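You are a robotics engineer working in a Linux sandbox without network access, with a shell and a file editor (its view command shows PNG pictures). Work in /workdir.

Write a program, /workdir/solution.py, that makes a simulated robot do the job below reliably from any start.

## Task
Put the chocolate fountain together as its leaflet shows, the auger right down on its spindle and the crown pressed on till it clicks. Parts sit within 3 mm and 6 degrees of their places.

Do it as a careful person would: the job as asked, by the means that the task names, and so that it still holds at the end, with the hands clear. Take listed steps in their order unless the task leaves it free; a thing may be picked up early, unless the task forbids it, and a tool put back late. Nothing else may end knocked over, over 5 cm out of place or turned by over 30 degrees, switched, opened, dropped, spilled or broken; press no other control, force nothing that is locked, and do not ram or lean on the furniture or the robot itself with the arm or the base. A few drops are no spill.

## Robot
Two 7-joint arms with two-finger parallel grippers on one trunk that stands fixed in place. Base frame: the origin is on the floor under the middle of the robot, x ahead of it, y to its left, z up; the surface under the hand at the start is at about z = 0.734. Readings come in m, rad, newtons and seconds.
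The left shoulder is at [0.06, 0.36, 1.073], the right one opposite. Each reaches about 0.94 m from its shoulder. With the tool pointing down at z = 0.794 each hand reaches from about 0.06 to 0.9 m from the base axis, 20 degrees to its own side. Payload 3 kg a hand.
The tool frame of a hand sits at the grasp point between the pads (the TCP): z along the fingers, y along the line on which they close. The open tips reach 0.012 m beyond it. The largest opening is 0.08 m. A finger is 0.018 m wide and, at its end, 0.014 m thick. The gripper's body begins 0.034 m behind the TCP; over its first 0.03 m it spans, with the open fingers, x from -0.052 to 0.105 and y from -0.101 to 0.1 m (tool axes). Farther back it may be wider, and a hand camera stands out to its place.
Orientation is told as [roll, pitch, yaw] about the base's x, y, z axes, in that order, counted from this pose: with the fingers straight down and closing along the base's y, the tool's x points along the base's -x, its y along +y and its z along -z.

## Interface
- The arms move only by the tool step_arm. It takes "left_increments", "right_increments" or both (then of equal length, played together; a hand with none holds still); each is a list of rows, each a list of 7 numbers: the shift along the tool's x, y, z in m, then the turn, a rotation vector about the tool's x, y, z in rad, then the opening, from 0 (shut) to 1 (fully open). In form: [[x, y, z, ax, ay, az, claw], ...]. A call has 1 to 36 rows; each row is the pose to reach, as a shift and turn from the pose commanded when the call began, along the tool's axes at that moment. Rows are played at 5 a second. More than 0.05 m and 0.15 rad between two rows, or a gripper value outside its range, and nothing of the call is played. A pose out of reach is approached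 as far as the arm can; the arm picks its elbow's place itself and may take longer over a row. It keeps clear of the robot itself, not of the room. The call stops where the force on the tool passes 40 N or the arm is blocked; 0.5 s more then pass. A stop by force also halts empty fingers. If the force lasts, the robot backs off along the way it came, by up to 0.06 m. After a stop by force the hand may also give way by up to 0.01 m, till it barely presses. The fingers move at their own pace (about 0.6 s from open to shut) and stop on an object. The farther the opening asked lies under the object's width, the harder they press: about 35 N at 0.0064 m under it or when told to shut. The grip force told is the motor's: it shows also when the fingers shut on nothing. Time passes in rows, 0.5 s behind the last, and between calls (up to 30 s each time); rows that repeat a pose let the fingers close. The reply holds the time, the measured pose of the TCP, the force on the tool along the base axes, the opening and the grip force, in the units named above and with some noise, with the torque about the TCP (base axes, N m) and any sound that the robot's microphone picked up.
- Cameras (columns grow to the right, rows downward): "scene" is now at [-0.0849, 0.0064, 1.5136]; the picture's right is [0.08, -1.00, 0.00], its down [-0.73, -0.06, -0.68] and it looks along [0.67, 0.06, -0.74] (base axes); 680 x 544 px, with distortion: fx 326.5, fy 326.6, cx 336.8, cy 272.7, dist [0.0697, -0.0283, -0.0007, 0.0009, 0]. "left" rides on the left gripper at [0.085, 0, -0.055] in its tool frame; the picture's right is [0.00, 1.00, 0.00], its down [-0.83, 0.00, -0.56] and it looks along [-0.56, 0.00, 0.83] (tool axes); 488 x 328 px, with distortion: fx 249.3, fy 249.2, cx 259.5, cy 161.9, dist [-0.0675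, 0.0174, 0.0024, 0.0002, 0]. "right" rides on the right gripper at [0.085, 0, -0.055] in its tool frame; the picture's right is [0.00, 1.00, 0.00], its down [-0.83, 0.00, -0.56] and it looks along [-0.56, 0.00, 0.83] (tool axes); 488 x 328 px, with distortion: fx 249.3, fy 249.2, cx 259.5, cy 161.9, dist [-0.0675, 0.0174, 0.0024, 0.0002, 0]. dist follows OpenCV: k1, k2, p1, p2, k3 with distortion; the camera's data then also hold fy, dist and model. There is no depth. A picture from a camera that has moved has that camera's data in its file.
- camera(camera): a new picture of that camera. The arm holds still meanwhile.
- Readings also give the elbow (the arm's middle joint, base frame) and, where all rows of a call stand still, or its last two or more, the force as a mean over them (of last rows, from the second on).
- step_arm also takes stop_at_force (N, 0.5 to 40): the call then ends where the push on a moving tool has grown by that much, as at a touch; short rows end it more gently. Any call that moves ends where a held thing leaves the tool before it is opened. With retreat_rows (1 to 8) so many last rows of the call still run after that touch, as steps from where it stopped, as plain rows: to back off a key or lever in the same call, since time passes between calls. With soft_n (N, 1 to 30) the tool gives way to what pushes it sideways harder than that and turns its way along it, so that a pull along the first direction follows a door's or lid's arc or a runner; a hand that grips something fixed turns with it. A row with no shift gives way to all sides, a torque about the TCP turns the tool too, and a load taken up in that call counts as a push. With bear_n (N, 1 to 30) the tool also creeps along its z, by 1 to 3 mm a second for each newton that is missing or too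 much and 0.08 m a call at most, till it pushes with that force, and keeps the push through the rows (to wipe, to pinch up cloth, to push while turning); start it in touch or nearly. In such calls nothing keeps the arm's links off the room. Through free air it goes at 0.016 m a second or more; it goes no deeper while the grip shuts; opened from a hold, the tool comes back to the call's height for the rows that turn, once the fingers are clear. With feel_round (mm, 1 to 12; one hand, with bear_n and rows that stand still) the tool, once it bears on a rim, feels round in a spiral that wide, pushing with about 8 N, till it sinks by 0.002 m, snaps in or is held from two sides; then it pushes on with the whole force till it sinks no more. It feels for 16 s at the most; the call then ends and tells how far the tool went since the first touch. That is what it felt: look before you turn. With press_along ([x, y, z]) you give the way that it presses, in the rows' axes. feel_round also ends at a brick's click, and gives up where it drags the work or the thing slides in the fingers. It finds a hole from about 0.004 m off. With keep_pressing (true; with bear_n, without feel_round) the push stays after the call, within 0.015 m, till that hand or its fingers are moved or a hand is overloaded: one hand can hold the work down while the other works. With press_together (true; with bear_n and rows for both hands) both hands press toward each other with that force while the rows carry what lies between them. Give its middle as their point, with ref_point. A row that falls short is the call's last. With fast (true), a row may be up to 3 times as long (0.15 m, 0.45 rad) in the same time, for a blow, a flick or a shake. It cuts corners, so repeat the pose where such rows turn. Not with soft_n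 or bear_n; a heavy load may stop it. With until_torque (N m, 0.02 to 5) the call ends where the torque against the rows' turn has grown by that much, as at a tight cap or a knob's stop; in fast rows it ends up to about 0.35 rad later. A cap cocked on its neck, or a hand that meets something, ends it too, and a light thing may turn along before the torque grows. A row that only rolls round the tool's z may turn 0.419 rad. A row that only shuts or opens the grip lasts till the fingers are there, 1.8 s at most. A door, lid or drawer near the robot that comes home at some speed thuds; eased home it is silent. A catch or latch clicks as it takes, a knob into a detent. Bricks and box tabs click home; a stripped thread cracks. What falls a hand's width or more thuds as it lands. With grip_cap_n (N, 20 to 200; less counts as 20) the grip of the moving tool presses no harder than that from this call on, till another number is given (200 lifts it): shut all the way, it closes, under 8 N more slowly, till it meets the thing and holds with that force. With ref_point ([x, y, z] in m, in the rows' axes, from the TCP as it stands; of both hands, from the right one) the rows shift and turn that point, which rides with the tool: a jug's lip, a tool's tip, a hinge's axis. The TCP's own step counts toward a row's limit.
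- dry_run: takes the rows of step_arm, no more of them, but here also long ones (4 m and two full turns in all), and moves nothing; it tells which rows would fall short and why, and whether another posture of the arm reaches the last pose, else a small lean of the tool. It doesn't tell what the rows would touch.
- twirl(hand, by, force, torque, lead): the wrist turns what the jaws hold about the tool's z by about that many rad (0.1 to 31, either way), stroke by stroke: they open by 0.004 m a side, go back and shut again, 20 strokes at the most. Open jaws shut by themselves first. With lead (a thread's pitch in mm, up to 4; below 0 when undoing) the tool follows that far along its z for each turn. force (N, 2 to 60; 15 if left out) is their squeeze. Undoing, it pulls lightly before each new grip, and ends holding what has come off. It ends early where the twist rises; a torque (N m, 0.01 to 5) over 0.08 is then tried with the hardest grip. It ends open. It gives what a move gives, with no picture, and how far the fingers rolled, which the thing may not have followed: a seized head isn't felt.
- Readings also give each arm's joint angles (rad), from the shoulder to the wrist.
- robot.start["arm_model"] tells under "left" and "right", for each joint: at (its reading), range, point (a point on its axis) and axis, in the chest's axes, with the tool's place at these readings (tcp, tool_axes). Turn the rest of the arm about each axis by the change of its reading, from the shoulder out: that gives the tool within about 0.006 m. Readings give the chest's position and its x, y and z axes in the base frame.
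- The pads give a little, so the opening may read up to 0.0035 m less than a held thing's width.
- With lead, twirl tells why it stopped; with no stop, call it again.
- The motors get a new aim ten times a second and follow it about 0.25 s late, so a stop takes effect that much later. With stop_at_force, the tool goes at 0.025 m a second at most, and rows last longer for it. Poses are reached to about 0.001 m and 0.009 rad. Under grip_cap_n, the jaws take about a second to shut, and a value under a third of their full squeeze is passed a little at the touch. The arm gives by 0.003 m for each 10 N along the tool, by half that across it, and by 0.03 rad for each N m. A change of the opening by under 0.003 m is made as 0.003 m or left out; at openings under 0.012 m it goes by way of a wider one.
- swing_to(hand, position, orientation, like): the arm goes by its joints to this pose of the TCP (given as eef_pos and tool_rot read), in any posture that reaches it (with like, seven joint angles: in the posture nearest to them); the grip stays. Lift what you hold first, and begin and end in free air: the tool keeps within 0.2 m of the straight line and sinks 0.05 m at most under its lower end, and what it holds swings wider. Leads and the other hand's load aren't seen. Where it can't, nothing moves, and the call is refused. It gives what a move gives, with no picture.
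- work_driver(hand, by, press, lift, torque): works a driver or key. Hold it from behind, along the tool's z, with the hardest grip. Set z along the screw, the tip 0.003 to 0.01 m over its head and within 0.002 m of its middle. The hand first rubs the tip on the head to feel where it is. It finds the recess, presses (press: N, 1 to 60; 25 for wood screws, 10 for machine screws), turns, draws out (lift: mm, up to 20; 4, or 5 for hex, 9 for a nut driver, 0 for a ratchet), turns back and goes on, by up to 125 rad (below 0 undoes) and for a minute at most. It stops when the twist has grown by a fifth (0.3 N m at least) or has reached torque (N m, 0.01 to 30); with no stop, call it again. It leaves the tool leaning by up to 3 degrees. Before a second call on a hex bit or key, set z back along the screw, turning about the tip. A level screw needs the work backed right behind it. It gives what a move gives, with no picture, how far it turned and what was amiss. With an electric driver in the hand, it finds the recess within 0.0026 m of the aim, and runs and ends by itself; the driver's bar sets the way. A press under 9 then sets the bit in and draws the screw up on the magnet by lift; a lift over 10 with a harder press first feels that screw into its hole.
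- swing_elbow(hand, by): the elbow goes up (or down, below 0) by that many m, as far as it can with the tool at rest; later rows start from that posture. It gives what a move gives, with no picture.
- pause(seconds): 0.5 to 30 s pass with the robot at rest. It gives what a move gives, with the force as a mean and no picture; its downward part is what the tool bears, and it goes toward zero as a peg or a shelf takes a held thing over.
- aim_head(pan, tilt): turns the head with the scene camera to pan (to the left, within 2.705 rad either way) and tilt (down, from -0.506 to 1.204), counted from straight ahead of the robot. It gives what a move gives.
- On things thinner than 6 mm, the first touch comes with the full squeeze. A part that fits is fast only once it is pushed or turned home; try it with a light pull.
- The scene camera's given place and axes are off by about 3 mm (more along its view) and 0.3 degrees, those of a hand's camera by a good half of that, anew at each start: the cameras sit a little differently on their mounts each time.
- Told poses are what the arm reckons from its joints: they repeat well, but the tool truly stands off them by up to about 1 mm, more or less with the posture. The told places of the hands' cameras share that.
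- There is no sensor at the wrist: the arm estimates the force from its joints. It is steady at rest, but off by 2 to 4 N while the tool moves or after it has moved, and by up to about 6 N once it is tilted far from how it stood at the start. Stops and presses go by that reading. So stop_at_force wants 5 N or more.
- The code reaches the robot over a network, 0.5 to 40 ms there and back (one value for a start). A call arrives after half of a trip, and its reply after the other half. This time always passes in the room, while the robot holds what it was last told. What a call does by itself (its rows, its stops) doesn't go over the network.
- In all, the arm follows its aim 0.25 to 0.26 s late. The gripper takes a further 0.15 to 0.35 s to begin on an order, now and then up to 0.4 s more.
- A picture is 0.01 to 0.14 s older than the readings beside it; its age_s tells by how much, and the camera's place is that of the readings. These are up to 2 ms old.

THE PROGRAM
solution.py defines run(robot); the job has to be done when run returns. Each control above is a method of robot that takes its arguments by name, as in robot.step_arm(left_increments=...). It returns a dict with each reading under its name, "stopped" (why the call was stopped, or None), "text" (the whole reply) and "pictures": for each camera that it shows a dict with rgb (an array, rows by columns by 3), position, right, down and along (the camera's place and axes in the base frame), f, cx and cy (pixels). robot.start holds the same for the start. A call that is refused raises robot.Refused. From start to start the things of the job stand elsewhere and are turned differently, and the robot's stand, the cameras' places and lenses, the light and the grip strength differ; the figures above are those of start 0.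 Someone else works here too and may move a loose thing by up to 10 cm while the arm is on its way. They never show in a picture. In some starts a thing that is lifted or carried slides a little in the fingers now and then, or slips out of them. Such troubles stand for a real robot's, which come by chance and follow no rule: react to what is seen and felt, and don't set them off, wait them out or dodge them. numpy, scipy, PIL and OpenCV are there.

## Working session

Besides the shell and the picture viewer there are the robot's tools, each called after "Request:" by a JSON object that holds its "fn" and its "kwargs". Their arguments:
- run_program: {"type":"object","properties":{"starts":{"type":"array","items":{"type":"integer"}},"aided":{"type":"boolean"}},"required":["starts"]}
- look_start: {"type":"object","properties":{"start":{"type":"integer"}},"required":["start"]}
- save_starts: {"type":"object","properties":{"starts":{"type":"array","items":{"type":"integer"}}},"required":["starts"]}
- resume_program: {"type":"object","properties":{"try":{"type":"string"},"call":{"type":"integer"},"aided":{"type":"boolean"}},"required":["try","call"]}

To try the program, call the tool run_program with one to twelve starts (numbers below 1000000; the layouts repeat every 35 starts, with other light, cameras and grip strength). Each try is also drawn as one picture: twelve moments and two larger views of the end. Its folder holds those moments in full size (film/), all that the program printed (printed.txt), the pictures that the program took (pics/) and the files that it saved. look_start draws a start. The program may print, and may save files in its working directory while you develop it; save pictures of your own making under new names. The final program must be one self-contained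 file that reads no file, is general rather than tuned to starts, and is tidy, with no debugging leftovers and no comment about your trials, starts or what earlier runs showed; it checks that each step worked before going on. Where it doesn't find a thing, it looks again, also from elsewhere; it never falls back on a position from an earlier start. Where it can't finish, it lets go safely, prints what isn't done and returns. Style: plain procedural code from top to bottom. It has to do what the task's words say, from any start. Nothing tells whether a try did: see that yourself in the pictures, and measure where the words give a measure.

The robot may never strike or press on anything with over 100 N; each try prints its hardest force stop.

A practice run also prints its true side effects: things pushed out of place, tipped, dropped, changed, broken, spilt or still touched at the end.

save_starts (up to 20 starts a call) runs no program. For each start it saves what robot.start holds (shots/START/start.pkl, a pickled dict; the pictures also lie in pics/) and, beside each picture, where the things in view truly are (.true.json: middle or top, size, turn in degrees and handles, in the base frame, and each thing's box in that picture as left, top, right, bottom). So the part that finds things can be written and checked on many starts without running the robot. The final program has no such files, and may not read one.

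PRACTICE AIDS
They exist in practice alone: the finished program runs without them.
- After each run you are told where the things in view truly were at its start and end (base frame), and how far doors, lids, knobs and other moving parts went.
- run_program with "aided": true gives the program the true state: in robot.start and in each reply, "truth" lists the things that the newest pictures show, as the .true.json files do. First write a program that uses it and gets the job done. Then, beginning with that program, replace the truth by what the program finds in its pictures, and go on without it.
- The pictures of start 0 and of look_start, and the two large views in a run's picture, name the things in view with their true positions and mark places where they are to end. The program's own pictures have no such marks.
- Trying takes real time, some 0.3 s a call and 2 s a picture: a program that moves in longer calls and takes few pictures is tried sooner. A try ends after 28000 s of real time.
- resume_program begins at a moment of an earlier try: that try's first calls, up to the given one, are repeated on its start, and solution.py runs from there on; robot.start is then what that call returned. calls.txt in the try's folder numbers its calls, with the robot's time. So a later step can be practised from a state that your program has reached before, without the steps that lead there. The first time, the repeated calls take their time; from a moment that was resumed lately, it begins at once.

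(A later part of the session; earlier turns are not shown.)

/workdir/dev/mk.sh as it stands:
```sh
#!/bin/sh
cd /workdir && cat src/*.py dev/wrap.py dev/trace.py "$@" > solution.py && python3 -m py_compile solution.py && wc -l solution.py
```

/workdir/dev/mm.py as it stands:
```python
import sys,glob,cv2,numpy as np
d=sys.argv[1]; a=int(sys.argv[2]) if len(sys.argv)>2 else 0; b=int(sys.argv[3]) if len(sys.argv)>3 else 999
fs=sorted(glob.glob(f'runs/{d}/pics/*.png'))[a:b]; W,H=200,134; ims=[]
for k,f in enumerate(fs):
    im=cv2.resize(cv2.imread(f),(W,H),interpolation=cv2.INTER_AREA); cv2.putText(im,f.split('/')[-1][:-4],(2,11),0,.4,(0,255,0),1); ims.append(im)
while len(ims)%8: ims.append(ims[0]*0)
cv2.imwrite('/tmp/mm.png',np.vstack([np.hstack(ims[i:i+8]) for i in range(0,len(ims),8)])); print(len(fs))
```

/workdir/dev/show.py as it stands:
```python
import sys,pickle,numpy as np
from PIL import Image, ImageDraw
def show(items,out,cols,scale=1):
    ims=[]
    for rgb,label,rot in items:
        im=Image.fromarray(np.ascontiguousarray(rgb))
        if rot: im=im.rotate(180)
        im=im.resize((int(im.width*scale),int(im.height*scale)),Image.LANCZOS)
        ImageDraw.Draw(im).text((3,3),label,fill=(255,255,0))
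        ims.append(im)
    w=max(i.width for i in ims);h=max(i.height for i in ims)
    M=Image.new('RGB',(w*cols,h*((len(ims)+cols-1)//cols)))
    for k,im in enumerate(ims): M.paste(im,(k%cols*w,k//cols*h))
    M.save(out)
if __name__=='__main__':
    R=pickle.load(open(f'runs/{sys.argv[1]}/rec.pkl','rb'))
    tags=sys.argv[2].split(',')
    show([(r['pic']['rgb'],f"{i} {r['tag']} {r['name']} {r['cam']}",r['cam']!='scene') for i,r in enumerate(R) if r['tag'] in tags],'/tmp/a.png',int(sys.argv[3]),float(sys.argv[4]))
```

View /tmp/mm112.png

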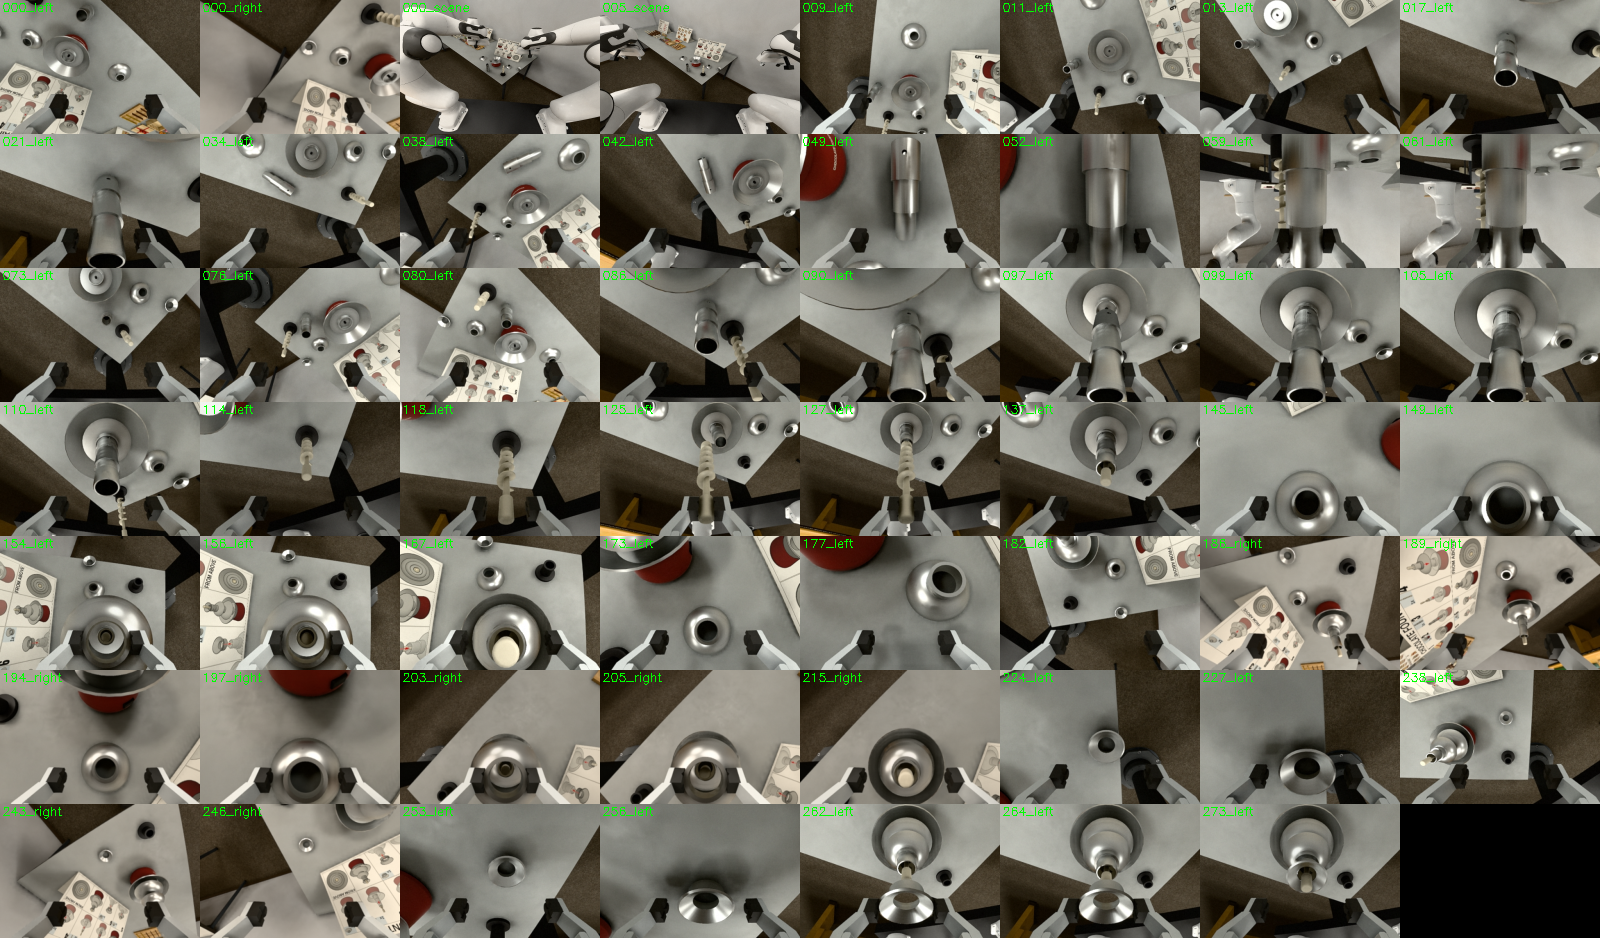

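View /tmp/mm107.png

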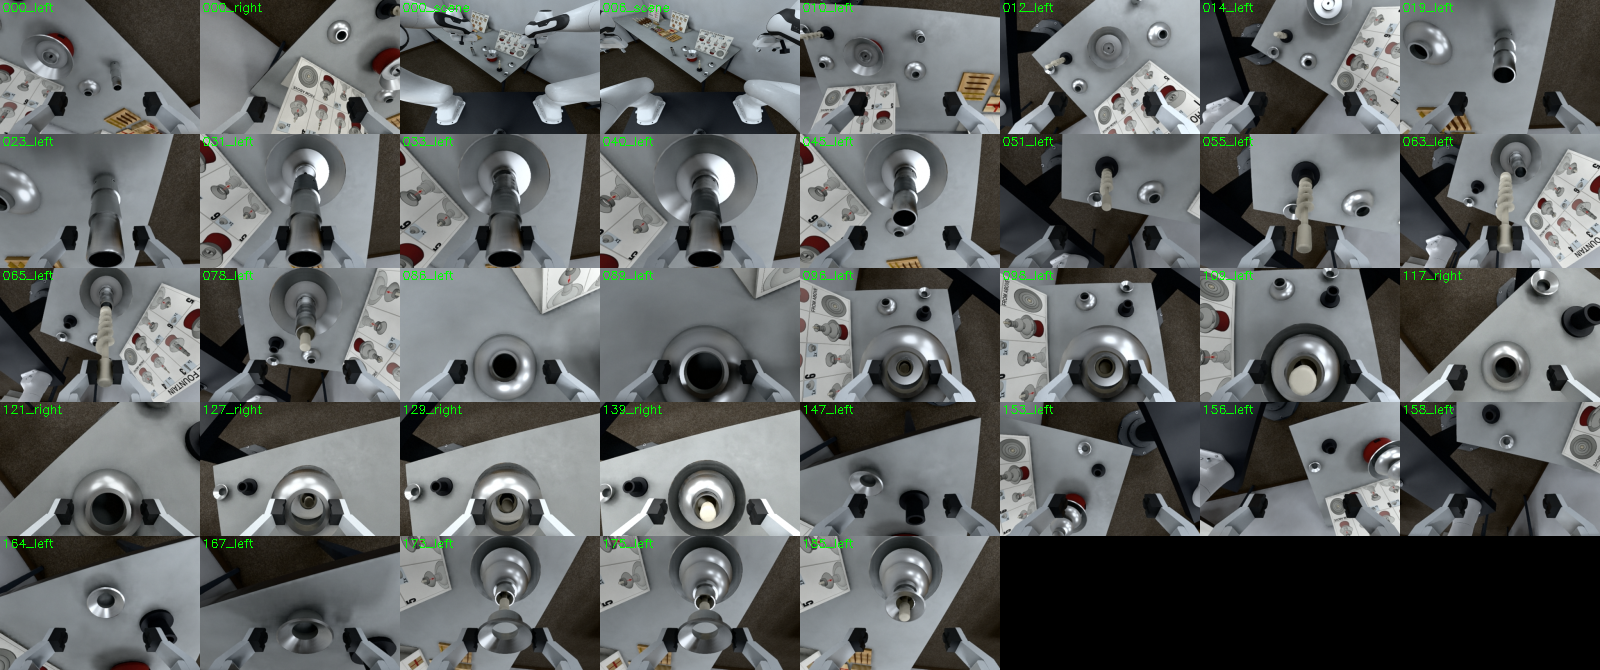

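View /tmp/mm111.png

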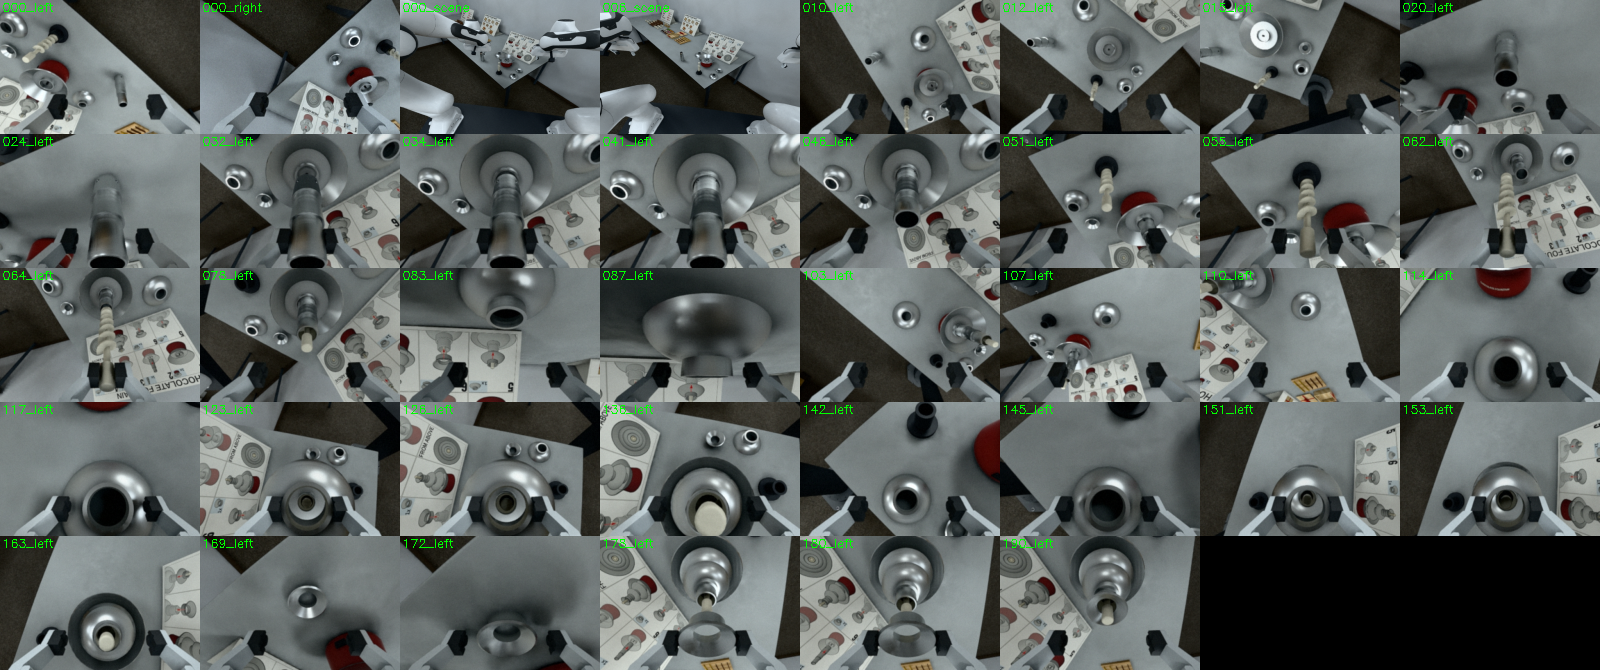

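View /tmp/mm116.png

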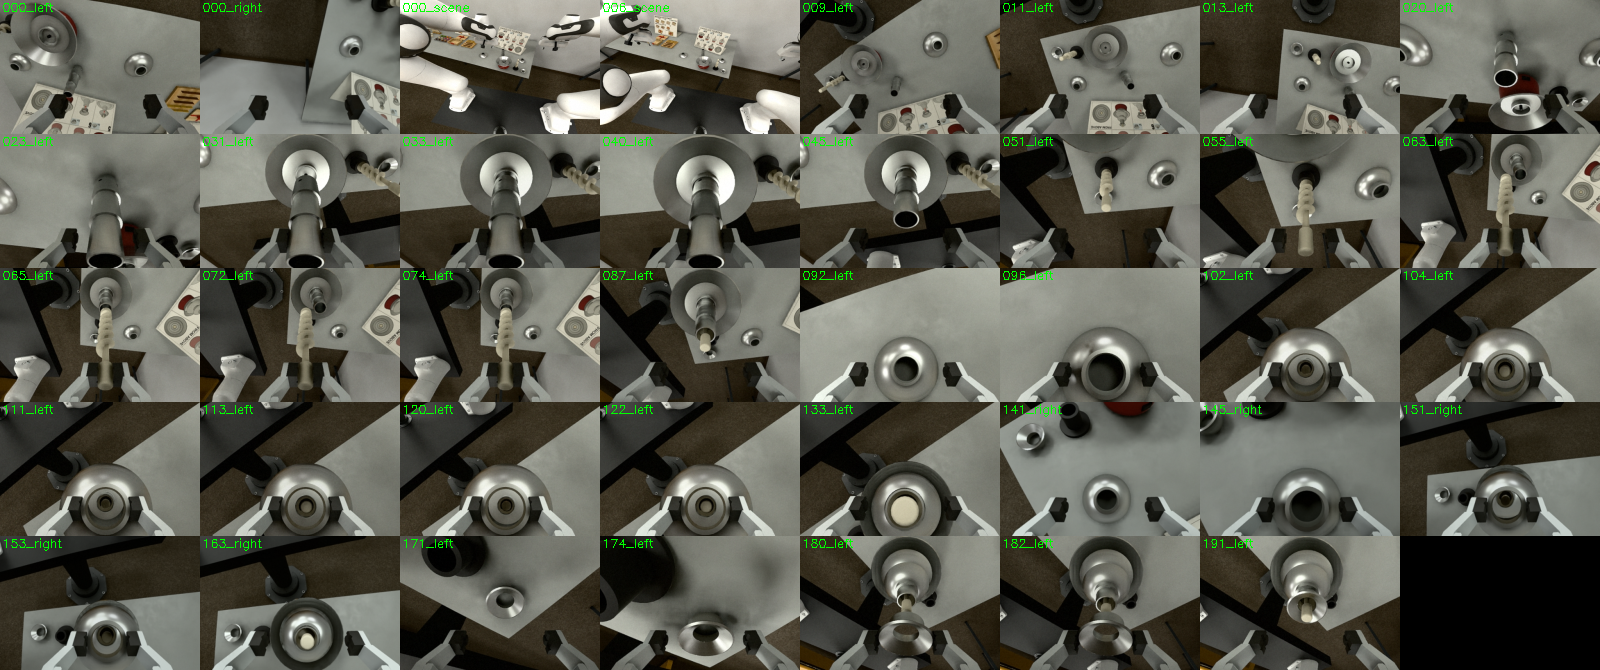

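Request:
{"fn": "run_program", "kwargs": {"starts": [118,119,120,121,122,123,124,125,126,127,128,129]}}

```text
start 118: the program ran to its end; ended at 287 s after 180 calls; force stops 0; side effects: none; picture: runs/048_start118/film.png
truly, at the start (base frame, m): fountain base middle [0.648, 0.039, 0.774], turned -15.0 degrees; fountain column middle [0.548, 0.187, 0.795], turned 126.0 degrees; fountain auger middle [0.436, -0.02, 0.818], turned -123.0 degrees; large fountain tier middle [0.821, 0.234, 0.744], turned -109.0 degrees; small fountain tier middle [0.499, -0.187, 0.742], turned -130.0 degrees; fountain crown middle [0.352, -0.085, 0.736], turned 122.0 degrees; fountain leaflet middle [0.814, -0.226, 0.857], turned -120.0 degrees; auger stand middle [0.436, -0.02, 0.747], turned -123.0 degrees
truly, at the end (base frame, m): fountain base middle [0.648, 0.039, 0.774], turned -15.0 degrees; fountain column middle [0.649, 0.04, 0.861], turned 110.0 degrees; fountain auger middle [0.648, 0.039, 0.876], turned -143.0 degrees; large fountain tier middle [0.649, 0.04, 0.843], turned -153.0 degrees; small fountain tier middle [0.649, 0.039, 0.89], turned -58.0 degrees; fountain crown middle [0.649, 0.04, 0.93], turned 151.0 degrees
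The fountain is put together.

start 119: the program ran to its end; ended at 259 s after 161 calls; force stops 0; side effects: none; picture: runs/048_start119/film.png
truly, at the start (base frame, m): fountain base middle [0.647, 0.122, 0.771], turned 100.0 degrees; fountain column middle [0.452, 0.022, 0.792], turned -119.0 degrees; fountain auger middle [0.454, -0.084, 0.815], turned -98.0 degrees; large fountain tier middle [0.619, 0.355, 0.741], turned -172.0 degrees; small fountain tier middle [0.662, -0.09, 0.739], turned 139.0 degrees; fountain crown middle [0.491, -0.194, 0.733], turned 90.0 degrees; auger stand middle [0.454, -0.084, 0.744], turned -98.0 degrees; fountain leaflet middle [0.902, 0.064, 0.854], turned -85.0 degrees
truly, at the end (base frame, m): fountain base middle [0.647, 0.122, 0.771], turned 100.0 degrees; fountain column middle [0.647, 0.122, 0.858], turned -104.0 degrees; fountain auger middle [0.647, 0.122, 0.873], turned -66.0 degrees; large fountain tier middle [0.647, 0.122, 0.84], turned -157.0 degrees; small fountain tier middle [0.647, 0.122, 0.887], turned 79.0 degrees; fountain crown middle [0.647, 0.122, 0.927], turned 121.0 degrees
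The fountain is put together.

start 120: the program ran to its end; ended at 228 s after 144 calls; force stops 0; side effects: none; picture: runs/048_start120/film.png
truly, at the start (base frame, m): fountain base middle [0.612, 0.175, 0.78], turned -39.0 degrees; fountain column middle [0.782, 0.081, 0.801], turned 156.0 degrees; fountain auger middle [0.505, 0.048, 0.824], turned -106.0 degrees; large fountain tier middle [0.834, 0.292, 0.75], turned 33.0 degrees; small fountain tier middle [0.692, -0.057, 0.748], turned -162.0 degrees; fountain crown middle [0.575, -0.013, 0.742], turned 30.0 degrees; fountain leaflet middle [0.916, -0.084, 0.863], turned -131.0 degrees; auger stand middle [0.505, 0.048, 0.753], turned -106.0 degrees
truly, at the end (base frame, m): fountain base middle [0.612, 0.175, 0.78], turned -39.0 degrees; fountain column middle [0.612, 0.175, 0.867], turned 156.0 degrees; fountain auger middle [0.612, 0.175, 0.882], turned -91.0 degrees; large fountain tier middle [0.612, 0.174, 0.849], turned -42.0 degrees; small fountain tier middle [0.612, 0.175, 0.896], turned -132.0 degrees; fountain crown middle [0.612, 0.175, 0.936], turned 45.0 degrees
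The fountain is put together.

start 121: the program ran to its end; ended at 592 s after 172 calls; force stops 0; side effects: none; picture: runs/048_start121/film.png
truly, at the start (base frame, m): fountain base middle [0.681, -0.107, 0.777], turned -60.0 degrees; fountain column middle [0.713, 0.11, 0.798], turned 132.0 degrees; fountain auger middle [0.472, -0.153, 0.821], turned -170.0 degrees; large fountain tier middle [0.866, -0.036, 0.747], turned -44.0 degrees; small fountain tier middle [0.549, -0.285, 0.745], turned 26.0 degrees; fountain crown middle [0.33, -0.122, 0.739], turned 139.0 degrees; fountain leaflet middle [0.789, -0.352, 0.86], turned -149.0 degrees; auger stand middle [0.472, -0.153, 0.75], turned -170.0 degrees
truly, at the end (base frame, m): fountain base middle [0.681, -0.107, 0.777], turned -60.0 degrees; fountain column middle [0.892, -0.011, 0.749], turned 77.0 degrees; fountain auger middle [0.472, -0.153, 0.821], turned -170.0 degrees; large fountain tier middle [0.517, -0.04, 0.747], turned -131.0 degrees; small fountain tier middle [0.549, -0.285, 0.745], turned 26.0 degrees; fountain crown middle [0.33, -0.122, 0.739], turned 139.0 degrees
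Not done: these parts are not on the fountain: column, auger, large tier, small tier, crown

start 122: the program ran to its end; ended at 278 s after 157 calls; force stops 0; side effects: none; picture: runs/048_start122/film.png
truly, at the start (base frame, m): fountain base middle [0.63, 0.113, 0.785], turned 116.0 degrees; fountain column middle [0.732, 0.284, 0.806], turned -175.0 degrees; fountain auger middle [0.547, -0.04, 0.829], turned -129.0 degrees; large fountain tier middle [0.882, 0.219, 0.755], turned -104.0 degrees; small fountain tier middle [0.69, -0.141, 0.753], turned 60.0 degrees; fountain crown middle [0.499, -0.111, 0.747], turned 37.0 degrees; auger stand middle [0.547, -0.04, 0.759], turned -129.0 degrees; fountain leaflet middle [0.906, -0.205, 0.869], turned -125.0 degrees
truly, at the end (base frame, m): fountain base middle [0.63, 0.113, 0.785], turned 116.0 degrees; fountain column middle [0.63, 0.114, 0.872], turned 170.0 degrees; fountain auger middle [0.63, 0.113, 0.887], turned -114.0 degrees; large fountain tier middle [0.63, 0.114, 0.854], turned 166.0 degrees; small fountain tier middle [0.63, 0.114, 0.901], turned 135.0 degrees; fountain crown middle [0.63, 0.114, 0.941], turned 67.0 degrees
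The fountain is put together.

start 123: the program ran to its end; ended at 276 s after 172 calls; force stops 0; side effects: none; picture: runs/048_start123/film.png
truly, at the start (base frame, m): fountain base middle [0.703, 0.084, 0.769], turned -131.0 degrees; fountain column middle [0.635, 0.23, 0.79], turned -167.0 degrees; fountain auger middle [0.494, 0.1, 0.813], turned -130.0 degrees; large fountain tier middle [0.815, 0.332, 0.739], turned 9.0 degrees; small fountain tier middle [0.696, -0.111, 0.737], turned -34.0 degrees; fountain crown middle [0.576, -0.171, 0.731], turned -22.0 degrees; auger stand middle [0.494, 0.1, 0.743], turned -130.0 degrees; fountain leaflet middle [0.909, -0.141, 0.853], turned -123.0 degrees
truly, at the end (base frame, m): fountain base middle [0.703, 0.084, 0.769], turned -131.0 degrees; fountain column middle [0.703, 0.083, 0.856], turned 179.0 degrees; fountain auger middle [0.703, 0.084, 0.871], turned -131.0 degrees; large fountain tier middle [0.703, 0.083, 0.838], turned -21.0 degrees; small fountain tier middle [0.703, 0.083, 0.885], turned 10.0 degrees; fountain crown middle [0.703, 0.083, 0.925], turned 3.0 degrees
The fountain is put together.

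start 124: the program ran to its end; ended at 234 s after 153 calls; force stops 0; side effects: none; picture: runs/048_start124/film.png
truly, at the start (base frame, m): fountain base middle [0.66, 0.119, 0.789], turned -108.0 degrees; fountain column middle [0.529, 0.172, 0.81], turned -76.0 degrees; fountain auger middle [0.542, -0.015, 0.833], turned -111.0 degrees; large fountain tier middle [0.686, 0.325, 0.759], turned 107.0 degrees; small fountain tier middle [0.614, -0.147, 0.757], turned 49.0 degrees; fountain crown middle [0.502, -0.099, 0.751], turned -142.0 degrees; auger stand middle [0.542, -0.015, 0.762], turned -111.0 degrees
truly, at the end (base frame, m): fountain base middle [0.66, 0.119, 0.789], turned -108.0 degrees; fountain column middle [0.66, 0.118, 0.876], turned -76.0 degrees; fountain auger middle [0.66, 0.119, 0.891], turned -96.0 degrees; large fountain tier middle [0.66, 0.118, 0.858], turned 92.0 degrees; small fountain tier middle [0.66, 0.118, 0.905], turned 4.0 degrees; fountain crown middle [0.66, 0.118, 0.945], turned -113.0 degrees
The fountain is put together.

start 125: the program ran to its end; ended at 234 s after 145 calls; force stops 0; side effects: none; picture: runs/048_start125/film.png
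truly, at the start (base frame, m): fountain base middle [0.665, 0.036, 0.782], turned -169.0 degrees; fountain column middle [0.69, 0.246, 0.803], turned 113.0 degrees; fountain auger middle [0.475, -0.045, 0.826], turned -94.0 degrees; large fountain tier middle [0.856, 0.157, 0.752], turned -25.0 degrees; small fountain tier middle [0.563, -0.137, 0.75], turned -12.0 degrees; fountain crown middle [0.504, -0.237, 0.744], turned 63.0 degrees; auger stand middle [0.475, -0.045, 0.756], turned -94.0 degrees; fountain leaflet middle [0.877, -0.16, 0.866], turned -132.0 degrees
truly, at the end (base frame, m): fountain base middle [0.665, 0.036, 0.782], turned -169.0 degrees; fountain column middle [0.665, 0.037, 0.869], turned 98.0 degrees; fountain auger middle [0.665, 0.036, 0.884], turned -114.0 degrees; large fountain tier middle [0.665, 0.037, 0.851], turned -86.0 degrees; small fountain tier middle [0.665, 0.037, 0.898], turned -26.0 degrees; fountain crown middle [0.665, 0.037, 0.938], turned 77.0 degrees
The fountain is put together.

start 126: the program ran to its end; ended at 265 s after 169 calls; force stops 0; side effects: none; picture: runs/048_start126/film.png
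truly, at the start (base frame, m): fountain base middle [0.652, 0.079, 0.788], turned 68.0 degrees; fountain column middle [0.576, 0.293, 0.809], turned 139.0 degrees; fountain auger middle [0.415, 0.092, 0.832], turned -134.0 degrees; large fountain tier middle [0.729, 0.337, 0.758], turned -147.0 degrees; small fountain tier middle [0.582, -0.112, 0.756], turned -22.0 degrees; fountain crown middle [0.499, -0.017, 0.75], turned -175.0 degrees; fountain leaflet middle [0.841, -0.113, 0.871], turned -124.0 degrees; auger stand middle [0.415, 0.092, 0.761], turned -134.0 degrees
truly, at the end (base frame, m): fountain base middle [0.652, 0.079, 0.788], turned 68.0 degrees; fountain column middle [0.653, 0.08, 0.875], turned 123.0 degrees; fountain auger middle [0.652, 0.079, 0.89], turned -115.0 degrees; large fountain tier middle [0.652, 0.079, 0.857], turned -178.0 degrees; small fountain tier middle [0.653, 0.08, 0.904], turned 8.0 degrees; fountain crown middle [0.653, 0.08, 0.944], turned -160.0 degrees
The fountain is put together.

start 127: the program ran to its end; ended at 212 s after 139 calls; force stops 0; side effects: none; picture: runs/048_start127/film.png
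truly, at the start (base frame, m): fountain base middle [0.68, 0.144, 0.774], turned -136.0 degrees; fountain column middle [0.604, 0.014, 0.795], turned -146.0 degrees; fountain auger middle [0.486, 0.077, 0.818], turned -137.0 degrees; large fountain tier middle [0.797, 0.353, 0.744], turned 158.0 degrees; small fountain tier middle [0.584, -0.104, 0.742], turned 54.0 degrees; fountain crown middle [0.472, -0.04, 0.736], turned -148.0 degrees; fountain leaflet middle [0.855, -0.046, 0.858], turned -117.0 degrees; auger stand middle [0.486, 0.077, 0.747], turned -137.0 degrees
truly, at the end (base frame, m): fountain base middle [0.68, 0.144, 0.774], turned -136.0 degrees; fountain column middle [0.68, 0.143, 0.861], turned -130.0 degrees; fountain auger middle [0.681, 0.144, 0.876], turned -123.0 degrees; large fountain tier middle [0.68, 0.143, 0.843], turned 113.0 degrees; small fountain tier middle [0.68, 0.144, 0.89], turned 99.0 degrees; fountain crown middle [0.68, 0.143, 0.93], turned -118.0 degrees
The fountain is put together.

start 128: the program ran to its end; ended at 356 s after 224 calls; force stops 0; side effects: none; picture: runs/048_start128/film.png
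truly, at the start (base frame, m): fountain base middle [0.709, 0.026, 0.787], turned 138.0 degrees; fountain column middle [0.605, 0.119, 0.808], turned -111.0 degrees; fountain auger middle [0.471, 0.033, 0.831], turned -141.0 degrees; large fountain tier middle [0.903, 0.176, 0.757], turned -126.0 degrees; small fountain tier middle [0.579, -0.176, 0.755], turned -133.0 degrees; fountain crown middle [0.548, -0.061, 0.749], turned 113.0 degrees; fountain leaflet middle [0.896, -0.156, 0.871], turned -147.0 degrees; auger stand middle [0.471, 0.033, 0.761], turned -141.0 degrees
truly, at the end (base frame, m): fountain base middle [0.709, 0.026, 0.787], turned 138.0 degrees; fountain column middle [0.709, 0.026, 0.874], turned -127.0 degrees; fountain auger middle [0.709, 0.026, 0.889], turned -118.0 degrees; large fountain tier middle [0.709, 0.026, 0.856], turned 172.0 degrees; small fountain tier middle [0.709, 0.026, 0.903], turned -117.0 degrees; fountain crown middle [0.709, 0.026, 0.943], turned 71.0 degrees
The fountain is put together.

start 129: the program ran to its end; ended at 247 s after 154 calls; force stops 0; side effects: none; picture: runs/048_start129/film.png
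truly, at the start (base frame, m): fountain base middle [0.686, 0.015, 0.787], turned -131.0 degrees; fountain column middle [0.541, 0.115, 0.808], turned -23.0 degrees; fountain auger middle [0.521, -0.043, 0.831], turned -171.0 degrees; large fountain tier middle [0.828, 0.151, 0.757], turned 147.0 degrees; small fountain tier middle [0.565, -0.203, 0.755], turned 51.0 degrees; fountain crown middle [0.445, -0.11, 0.749], turned 18.0 degrees; auger stand middle [0.521, -0.043, 0.76], turned -171.0 degrees; fountain leaflet middle [0.819, -0.246, 0.87], turned -138.0 degrees
truly, at the end (base frame, m): fountain base middle [0.686, 0.015, 0.787], turned -131.0 degrees; fountain column middle [0.687, 0.015, 0.874], turned -38.0 degrees; fountain auger middle [0.686, 0.015, 0.889], turned 169.0 degrees; large fountain tier middle [0.687, 0.015, 0.856], turned 116.0 degrees; small fountain tier middle [0.687, 0.015, 0.903], turned 65.0 degrees; fountain crown middle [0.687, 0.015, 0.943], turned 33.0 degrees
The fountain is put together.
```

```bash
cd /workdir && python3 dev/mm.py 048_start121 && cp /tmp/mm.png /tmp/mm121.png; cat dev/replay.py; cat dev/res.py dev/peek.py dev/trace.py dev/wrap.py
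```

```text
40
from load import *
import load
def pics(run):
    out=[]
    for f in sorted(glob.glob(f'runs/{run}/pics/*.png')):
        if '/000_' in f: continue
        p=json.load(open(f[:-3]+'json')); p['rgb']=cv2.imread(f)[...,::-1].copy(); out.append((f.split('_')[-1][:-4],p,f[-13:]))
    return out
class Bot:
    def __init__(s,run):
        s.P=pics(run); s.k=0; st=start(0)
        s.w={"reading": dict(st), "heard": "", "opening": dict.fromkeys(HANDS, 1.0),"arms": st["arm_model"], "chest": np.array(st["chest position"]),
         "pad views": {hand: [] for hand in HANDS}, "mount": dict.fromkeys(HANDS, np.zeros(3)),"table": TABLE_GUESS, "things": {}, "leaflet": None, "failed postures": [], "done": []}
    def camera(s,camera):
        c,p,f=s.P[s.k]; s.k+=1; assert c==camera
        if c!='scene':
            y=np.array(p['right']); z=unit(-.56*np.array(p['down'])+.83*np.array(p['along'])); F=np.column_stack([np.cross(y,z),y,z])
            s.w['reading'][c+'_eef_pos']=p['position']-F@CAMERA_PLACE; s.w['reading'][c+'_tool_rot']=Rotation.from_matrix(F@POINTING_DOWN).as_euler('xyz')
        return {'pictures':{c:p}}
load.park=lambda *a:True
def _lda(robot,w,target,*a):
    v=look(robot,w,robot.P[robot.k][0]); print('   pic',robot.P[robot.k-1][2],'target at px',project(v,target[None])[0].round()); return [v]
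load.look_down_at=_lda
if __name__=='__main__':
    b=Bot(sys.argv[1]); w=b.w; survey(b,w); b.k+=int(sys.argv[3]); n=sys.argv[2]; pickle.dump((w,b.k),open('/tmp/w0.pkl','wb'))
    _f=find; _fit=fit
    def f(*a):
        r=_f(*a); print(' find',[((p[0]+p[1]*half_height(n)).round(3).tolist(),p[1].round(2).tolist(),round(m,2)) for p,m in r[:2]]); return r
    def g(*a,**k):
        r=_fit(*a,**k)
        if k.get('least')==.25: print('  alone',round(r[1],2))
        return r
    load.find=f; load.fit=g
    print(locate(b,w,n),w['things'].get(n)); pickle.dump(w,open('/tmp/w.pkl','wb'))
# resumes with the parts before PART already on
_locate=locate; _assemble=assemble
def bring_within_reach(*a): pass
def locate(robot,w,name): return False if _tb.extract_stack()[-2].name=='survey' else _locate(robot,w,name)
def assemble(robot,w,name):
    PART=_T.setdefault('PART',next((n for n in ORDER if n in _T and _T[n]['tilt']>20),None))
    if ORDER.index(name)>ORDER.index(PART): return False
    if ORDER.index(name)<ORDER.index(PART): w['things'][name]=(seat_of(w,name),UP); return True
    if name==PART: w['things'].pop(name,None); _T['part']=name
    return _assemble(robot,w,name)
def find_base(robot,w):
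    v=look(robot,w,'scene'); t=_T['base']; w['things']['base']=(at_height(t['centre'],t['foot_top_z'][0]),UP); return v
ATTEMPTS=5
_look=look
def look(robot,w,camera):
    if camera in HANDS and w['reading'][camera+'_finger_gap']>.079: w['reading']=dict(w['reading'],**{camera+'_finger_gap':.08})
    return _look(robot,w,camera)
_sv=survey
def survey(robot,w):
    r=_sv(robot,w); t=_T['large tier']; w['things'].setdefault('large tier',(at_height(t['centre'],w['table']),UP)); return r
def _caller(): return [f.name for f in _tb.extract_stack() if f.name not in('wrapped','<lambda>','_caller','_ff','_pf','<genexpr>','best_of','<listcomp>')][-1]
def _ff(r,views,name,pose,others,shift,*a,**k):
    c=_caller()
    if c in('search','anchored','fit_on_tower') or c=='fit_fallen' and len(views)>1: return
    return f"    fit {c} {name} {shift} m {r[1]:.2f} d {(r[0][0]-pose[0])/MM} "+_err('column' if 'neck' in name else name,r[0])
_trace('fit',_ff)
_trace('search',lambda r,w,v,n,rests,*a,**k:f"    search {n} x{len(rests)} m {r[1]:.2f} "+_err(n,r[0]))
_trace('fit_on_tower',lambda r,w,v,n:f"    on_tower {n} m {r[1]:.2f} h {(r[0][0][2]-w['table'])/MM:.1f} "+_err(n,r[0]))
def _pf(r,w,n):
    _T['part']=n
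    if r and _caller()=='bring_within_reach' or _caller().startswith('plan_'): return
    return f"PLAN {_caller()} {n} "+(f"{r['hand']} grip {r['hold'][0][0]} lean {np.degrees(r['hold'][2]):.0f} cost {r['cost']:.1f} {r['joints']}" if r else 'NONE')+f" t {w['reading']['time']}"
_trace('plan_fitting',_pf); _trace('plan_standing_up',_pf); _trace('plan_laying_free',_pf)
for _n in('reach_for','take','put_on','locate','set_aside','assemble','shift_free','clear_the_way'): _trace(_n,lambda r,robot,w,n,*a,_n=_n:f"  {'' if r and _n not in('locate','set_aside','shift_free','clear_the_way') else '!'}{_n} {n} {r}"+(f" gap {w['reading'][a[0]['hand']+'_finger_gap']} table err {(w['table']-_T['base']['foot_top_z'][0])/MM if 'base' in _T else 0:.1f}" if _n=='take' else ''))
for _n in('carry','line_up','slide_on','seen_on'): _trace(_n,lambda r,robot,w,h,n,*a,_n=_n:f"  {'' if r else '!'}{_n} {n} {r} h {held_height(w,h):.1f} F {w['reading'][h+'_force']} gap {w['reading'][h+'_finger_gap']}")
_trace('turn_till_it_drops',lambda r,robot,w,h:f"  turned h {held_height(w,h):.1f}")
_trace('swing',lambda r,*a:None if r else '  !swing '+_caller())
_trace('press_crown',lambda r,robot,w:f"  {'' if r else '!'}press {r} t {w['reading']['time']}")
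def _ft(r,w,v,n,mid,rad):
    t=_T.get(n); r=r[0]
    if t: return f"!  find {n} m {r[1]:.2f} "+_err(n,r[0])+f" r {np.linalg.norm(np.subtract(t['centre'],_T['base']['centre'])[:2])/MM:.0f} z {(t['centre'][2]-w['table'])/MM:.0f}"
_trace('find',_ft)
_trace('is_at',lambda r,w,h,p,F:None if r or w['reading']['stopped'] else f"  !short {(tool_pose(w,h)[0]-p)/MM} {np.linalg.norm(tool_pose(w,h)[1]-F):.2f} {np.array(w['reading'][h+'_joint angles'])}")


# ---- development only
import pickle, sys as _sys, traceback as _tb, zlib
TN={'base':'fountain base','stand':'auger stand','column':'fountain column','auger':'fountain auger','large tier':'large fountain tier','small tier':'small fountain tier','crown':'fountain crown','leaflet':'fountain leaflet'}
np.set_printoptions(precision=1,suppress=True,linewidth=200)
_LOG=open('log.txt','w'); _REC=[]; _T={}
def log(*a): print(*a,file=_LOG,flush=True)
class Spy:
    def __init__(s,robot):
        s.r=robot; s.start=robot.start; s.Refused=robot.Refused; s.reading=robot.start; s.upd(robot.start)
    def upd(s,r):
        T={t['name']:t for t in r.get('truth',[])}
        _T.update({n:T[t] for n,t in TN.items() if t in T}); s.fresh=[n for n in TN if TN[n] in T]
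    def __getattr__(s,k):
        def call(**kw):
            st=[f for f in _tb.extract_stack()[:-1] if f.name not in('run','wrapped','<listcomp>','play','follow','look')]
            try: r=getattr(s.r,k)(**kw)
            except s.Refused as e: log('    REFUSED',k,st[-1].name,str(e)[:200]); raise
            if k=='camera':
                s.upd(r); c=kw['camera']; _T['fresh']=s.fresh
                _REC.append(dict(tag=st[-1].name,name=_T.get('part'),cam=c,pic=r['pictures'][c],reading={a:b for a,b in s.reading.items() if a not in('pictures','truth','arm_model','text')},T=dict(_T),fresh=s.fresh))
                log(f'   pic {len(_REC)-1} {c} {st[-1].name}')
            elif 'time' in r:
                s.reading=r
                if r['stopped'] or r.get('heard'): log('    STOP',st[-2].name,st[-1].name,str(r['stopped'])[:60],r.get('heard',''),r['left_force'],r['right_force'])
            return r
        return call
def _trace(n,fmt):
    f=globals()[n]
    def wrapped(*a,**k):
        r=f(*a,**k); o=fmt(r,*a,**k)
        if o: log(o)
        return r
    globals()[n]=wrapped
def _err(name,pose):
    t=_T.get(name); c=pose[0]+pose[1]*BULK[name][-1][2]*MM/2; tilt=np.degrees(np.arccos(np.clip(pose[1][2],-1,1)))
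    return f"tilt {tilt:.1f} "+(f"err {(c-t['centre'])/MM} true tilt {t['tilt']}{'' if name in _T['fresh'] else ' (stale)'}" if t else f"at {c/MM}")
_run=run
def run(robot):
    try: _run(Spy(robot))
    except Exception: log(_tb.format_exc()); raise
    finally: pickle.dump(_REC,open('rec.pkl','wb'))
```

View /tmp/mm121.png

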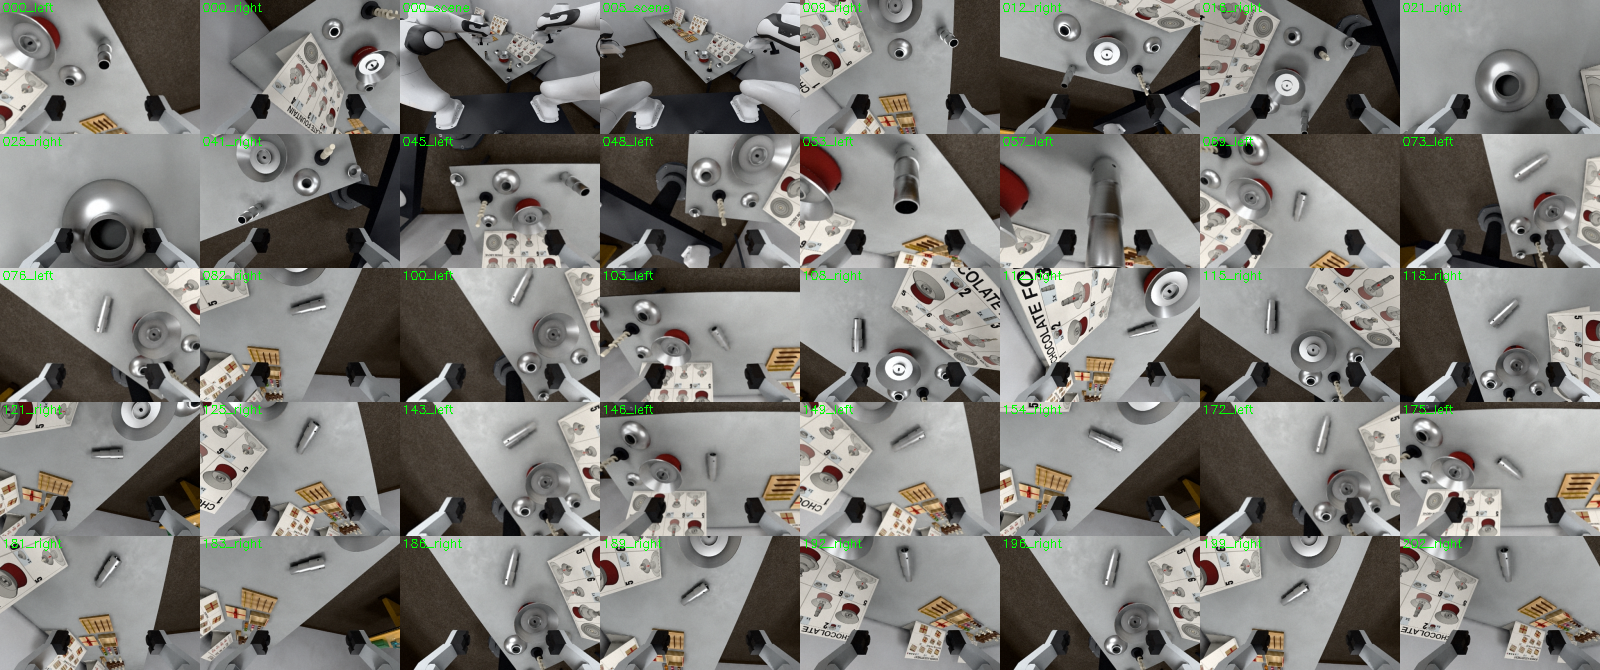

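View /workdir/runs/048_start121/film.png

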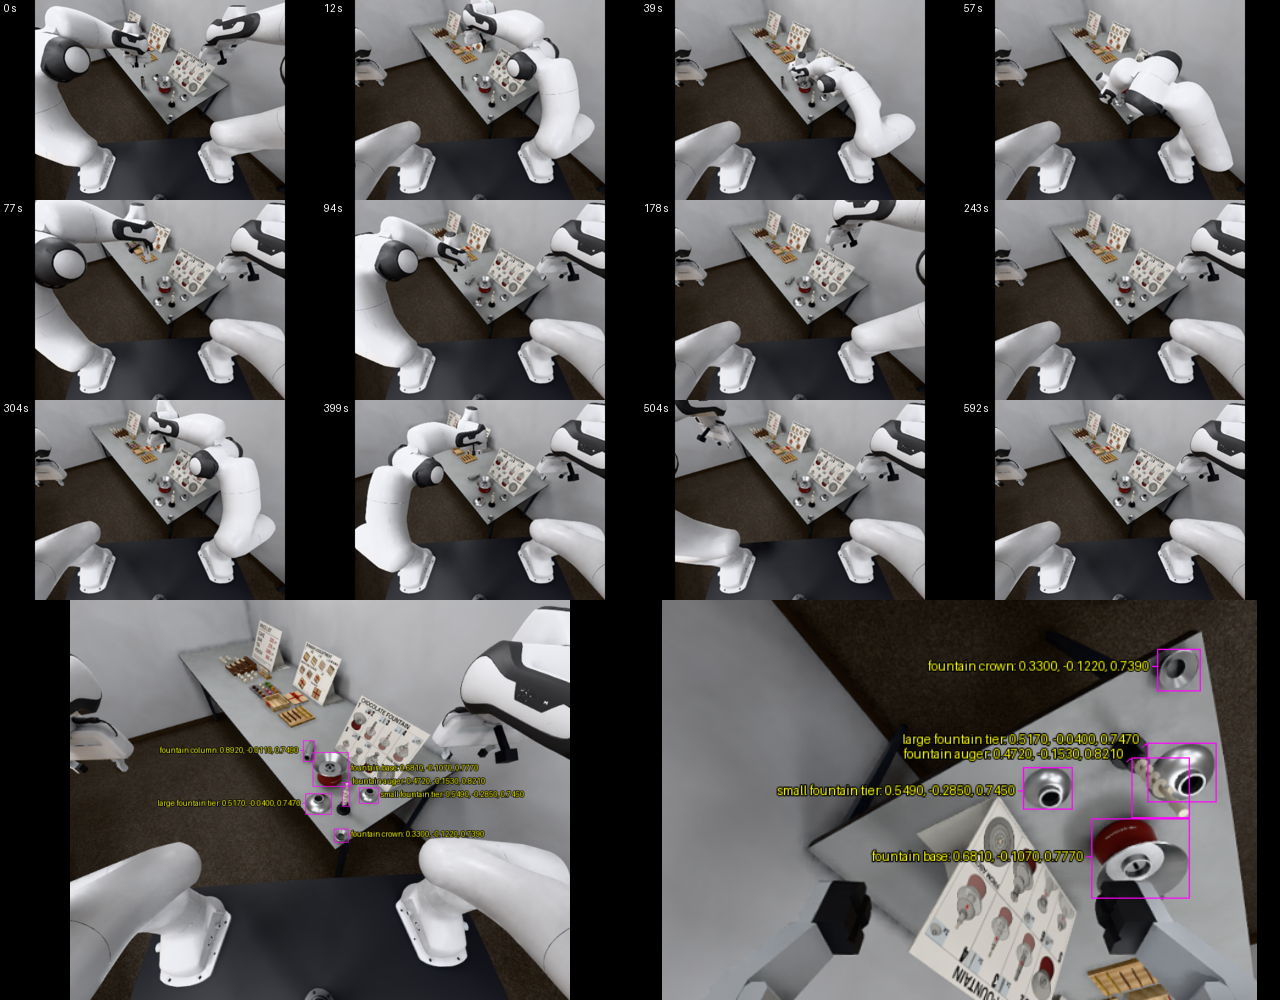

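```bash
cd /workdir && sed -n 44,75p runs/048_start121/calls.txt | tr '\n' ';'; cat dev/load.py | head -30; cat dev/dr.sh; cat dev/cfg.py dev/drop.py
```

```text
44 85.3 s step_arm;45 85.3 s camera;46 86.4 s step_arm;47 87.1 s step_arm;48 88.4 s step_arm;49 90.1 s step_arm;50 91.4 s step_arm;51 92.9 s step_arm;52 94.0 s step_arm;53 95.6 s step_arm;54 97.2 s swing_to;55 97.2 s camera;56 99.8 s swing_to;57 102.1 s swing_to;58 102.1 s camera;59 133.7 s swing_to;60 133.7 s camera;61 146.1 s swing_to;62 148.5 s swing_to;63 150.6 s swing_to;64 152.4 s swing_to;65 152.4 s camera;66 178.4 s swing_to;67 180.2 s swing_to;68 183.1 s swing_to;69 184.8 s step_arm;70 187.5 s step_arm;71 190.6 s step_arm;72 196.1 s step_arm;73 196.8 s step_arm;74 199.1 s step_arm;75 199.8 s step_arm;import sys,pickle,json,glob,time
sys.path.insert(0,'/workdir/dev')
from show import show
ZOOM=2
for f in sorted(glob.glob('/workdir/src/*.py')): exec(compile(open(f).read(),f,'exec'))
def start(s): return pickle.load(open(f'/workdir/shots/{s}/start.pkl','rb'))
def rec(n): return pickle.load(open(f'/workdir/runs/{n}/rec.pkl','rb'))
np.set_printoptions(precision=2,suppress=True,linewidth=170)
import os
def view_of(r,mounts=None):
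    v=make_view(r['pic'])
    if r['cam']!='scene':
        v['tool']=tool_pose(r,r['cam'])
        if mounts is not None:
            v['eye']=v['eye']+v['tool'][1]@mounts[r['cam']]
            mask_fingers(v,r['reading'][r['cam']+'_finger_gap'])
    return v
def mounts_of(R): return {h:mount_error([in_tool_frame(view_of(r)) for r in [r for r in R if r['cam']==h and r['reading'][h+'_finger_gap']>0.078][:3]]) for h in HANDS if any(r['cam']==h for r in R)}
def truth(r,n):
    t=r['T'][n]; return (np.array(t['centre'])-UP*t['size'][2]/2,UP)
def draw(v,things,z=1,edges=False,crop=None):
    im=np.clip(v['rgb'],0,255) if not edges else (np.clip(np.linalg.norm(v['edges'],axis=2),0,1)*255)[...,None].repeat(3,2)
    im=(im*np.where(v['free'][...,None]>0,1,[.8,.8,1])).astype(np.uint8)
    Q=[];A=[]
    for n,pose in things:
        P,T,W=outline(n,pose,v['eye']); Q+=list(project(v,pose[0]+P)); A+=list((sample(v,layer_for(n),pose[0]+P)*expected_edges(v,pose[0]+P,T,np.ones(len(P)))).sum(1))
    Q=np.array(Q).reshape(-1,2); o=np.zeros(2); size=(int(im.shape[1]*z),int(im.shape[0]*z))
    if crop:
        z=crop/(np.ptp(Q,axis=0).max()*1.1+10); o=(Q.max(0)+Q.min(0))/2-crop/2/z; size=(crop,crop)
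    im=cv2.warpAffine(im,np.array([[z,0,-o[0]*z],[0,z,-o[1]*z]]),size,flags=cv2.INTER_CUBIC)
for d in runs/$1*; do echo $d; sed -n '/DROP/,$p' $d/log.txt | grep "DROP\|  find\|PLAN set_aside\|Error\|STOP\|assemble .* \(True\|False\)\|!carry\|!swing\|!take\|shift_free\|clear_the" | grep -v "lower_to\|set_down feel" | tr -s ' ' | sed 's/true tilt/tt/;s/stopped in row/row/;s/err \[[-0-9. ]*\] tt/&/;s/\(cost [0-9.]*\).*/\1/;s/! find//' | cut -c1-75 | head -${2:-12}; done
SEED=21; PARTS=("column","column","auger","large tier","small tier","crown","crown"); RANGE=(0.2,0.8)
# induced drop of one part somewhere along its first carry
_follow=follow; _D={}
def follow(robot,w,hand,shifts,spins,step=0.03):
    if not _D:
        g=np.random.default_rng(zlib.crc32(repr(robot.start['left_eef_pos']).encode())+SEED); _D.update(part=PARTS[g.integers(len(PARTS))],f=g.uniform(*RANGE),n=0)
    if _tb.extract_stack()[-2].name=='carry' and _T.get('part')==_D['part'] and not _D['n']:
        _D['n']=1; way=np.vstack([np.zeros(6),np.hstack([shifts,spins])]); L=np.r_[0,np.cumsum(np.linalg.norm(np.diff(way[:,:3],axis=0),axis=1)+1e-7)]
        at=np.arange(0.02,L[-1]*_D['f']+.02,0.02); rows=np.column_stack([np.interp(at,L,c) for c in way.T]); F=tool_pose(w,hand)[1]
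        o=np.where(np.arange(len(rows))>=len(rows)-2,(w['held gap']+.006)/.08,0)
        note(w,robot.step_arm(**{hand+'_increments':np.column_stack([rows[:,:3]@F,rows[:,3:]@F,o]).tolist()})); w['held gap']=np.inf
        log(f"!DROP {_D['part']} h {held_height(w,hand):.0f} r {np.linalg.norm((tool_pose(w,hand)[0]-w['things']['base'][0])[:2])/MM:.0f}")
        return False
    return _follow(robot,w,hand,shifts,spins,step)
_assemble=assemble
def assemble(robot,w,name):
    if _D.get('n'): return False
    return _assemble(robot,w,name)
```

```bash
cd /workdir && cat > dev/dump.py <<'E'
_sa=set_aside; _W=[]
def set_aside(robot,w,name):
    import copy
    _W.append((name,copy.deepcopy({k:v for k,v in w.items() if k not in('pad views','reading')}))); pickle.dump(_W,open('ws.pkl','wb'))
    return _sa(robot,w,name)
E
sh dev/mk.sh dev/res.py dev/peek.py dev/dump.py
```

```text
1727 solution.py
```

Request:
{"fn": "resume_program", "kwargs": {"try": "048_start121", "call": 53, "aided": true}}

```text
start 121: the program ran to its end; ended at 481 s after 169 calls; force stops 0; side effects: none; picture: runs/049_start121/film.png
truly, at the start (base frame, m): fountain base middle [0.681, -0.107, 0.777], turned -60.0 degrees; fountain column middle [0.713, 0.11, 0.798], turned 132.0 degrees; fountain auger middle [0.472, -0.153, 0.821], turned -170.0 degrees; large fountain tier middle [0.866, -0.036, 0.747], turned -44.0 degrees; small fountain tier middle [0.549, -0.285, 0.745], turned 26.0 degrees; fountain crown middle [0.33, -0.122, 0.739], turned 139.0 degrees; fountain leaflet middle [0.789, -0.352, 0.86], turned -149.0 degrees; auger stand middle [0.472, -0.153, 0.75], turned -170.0 degrees
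truly, at the end (base frame, m): fountain base middle [0.681, -0.107, 0.777], turned -60.0 degrees; fountain column middle [0.795, 0.114, 0.75], turned 110.0 degrees; fountain auger middle [0.472, -0.153, 0.821], turned -170.0 degrees; large fountain tier middle [0.517, -0.04, 0.747], turned -131.0 degrees; small fountain tier middle [0.549, -0.285, 0.745], turned 26.0 degrees; fountain crown middle [0.33, -0.122, 0.739], turned 139.0 degrees
Not done: these parts are not on the fountain: column, auger, large tier, small tier, crown
```

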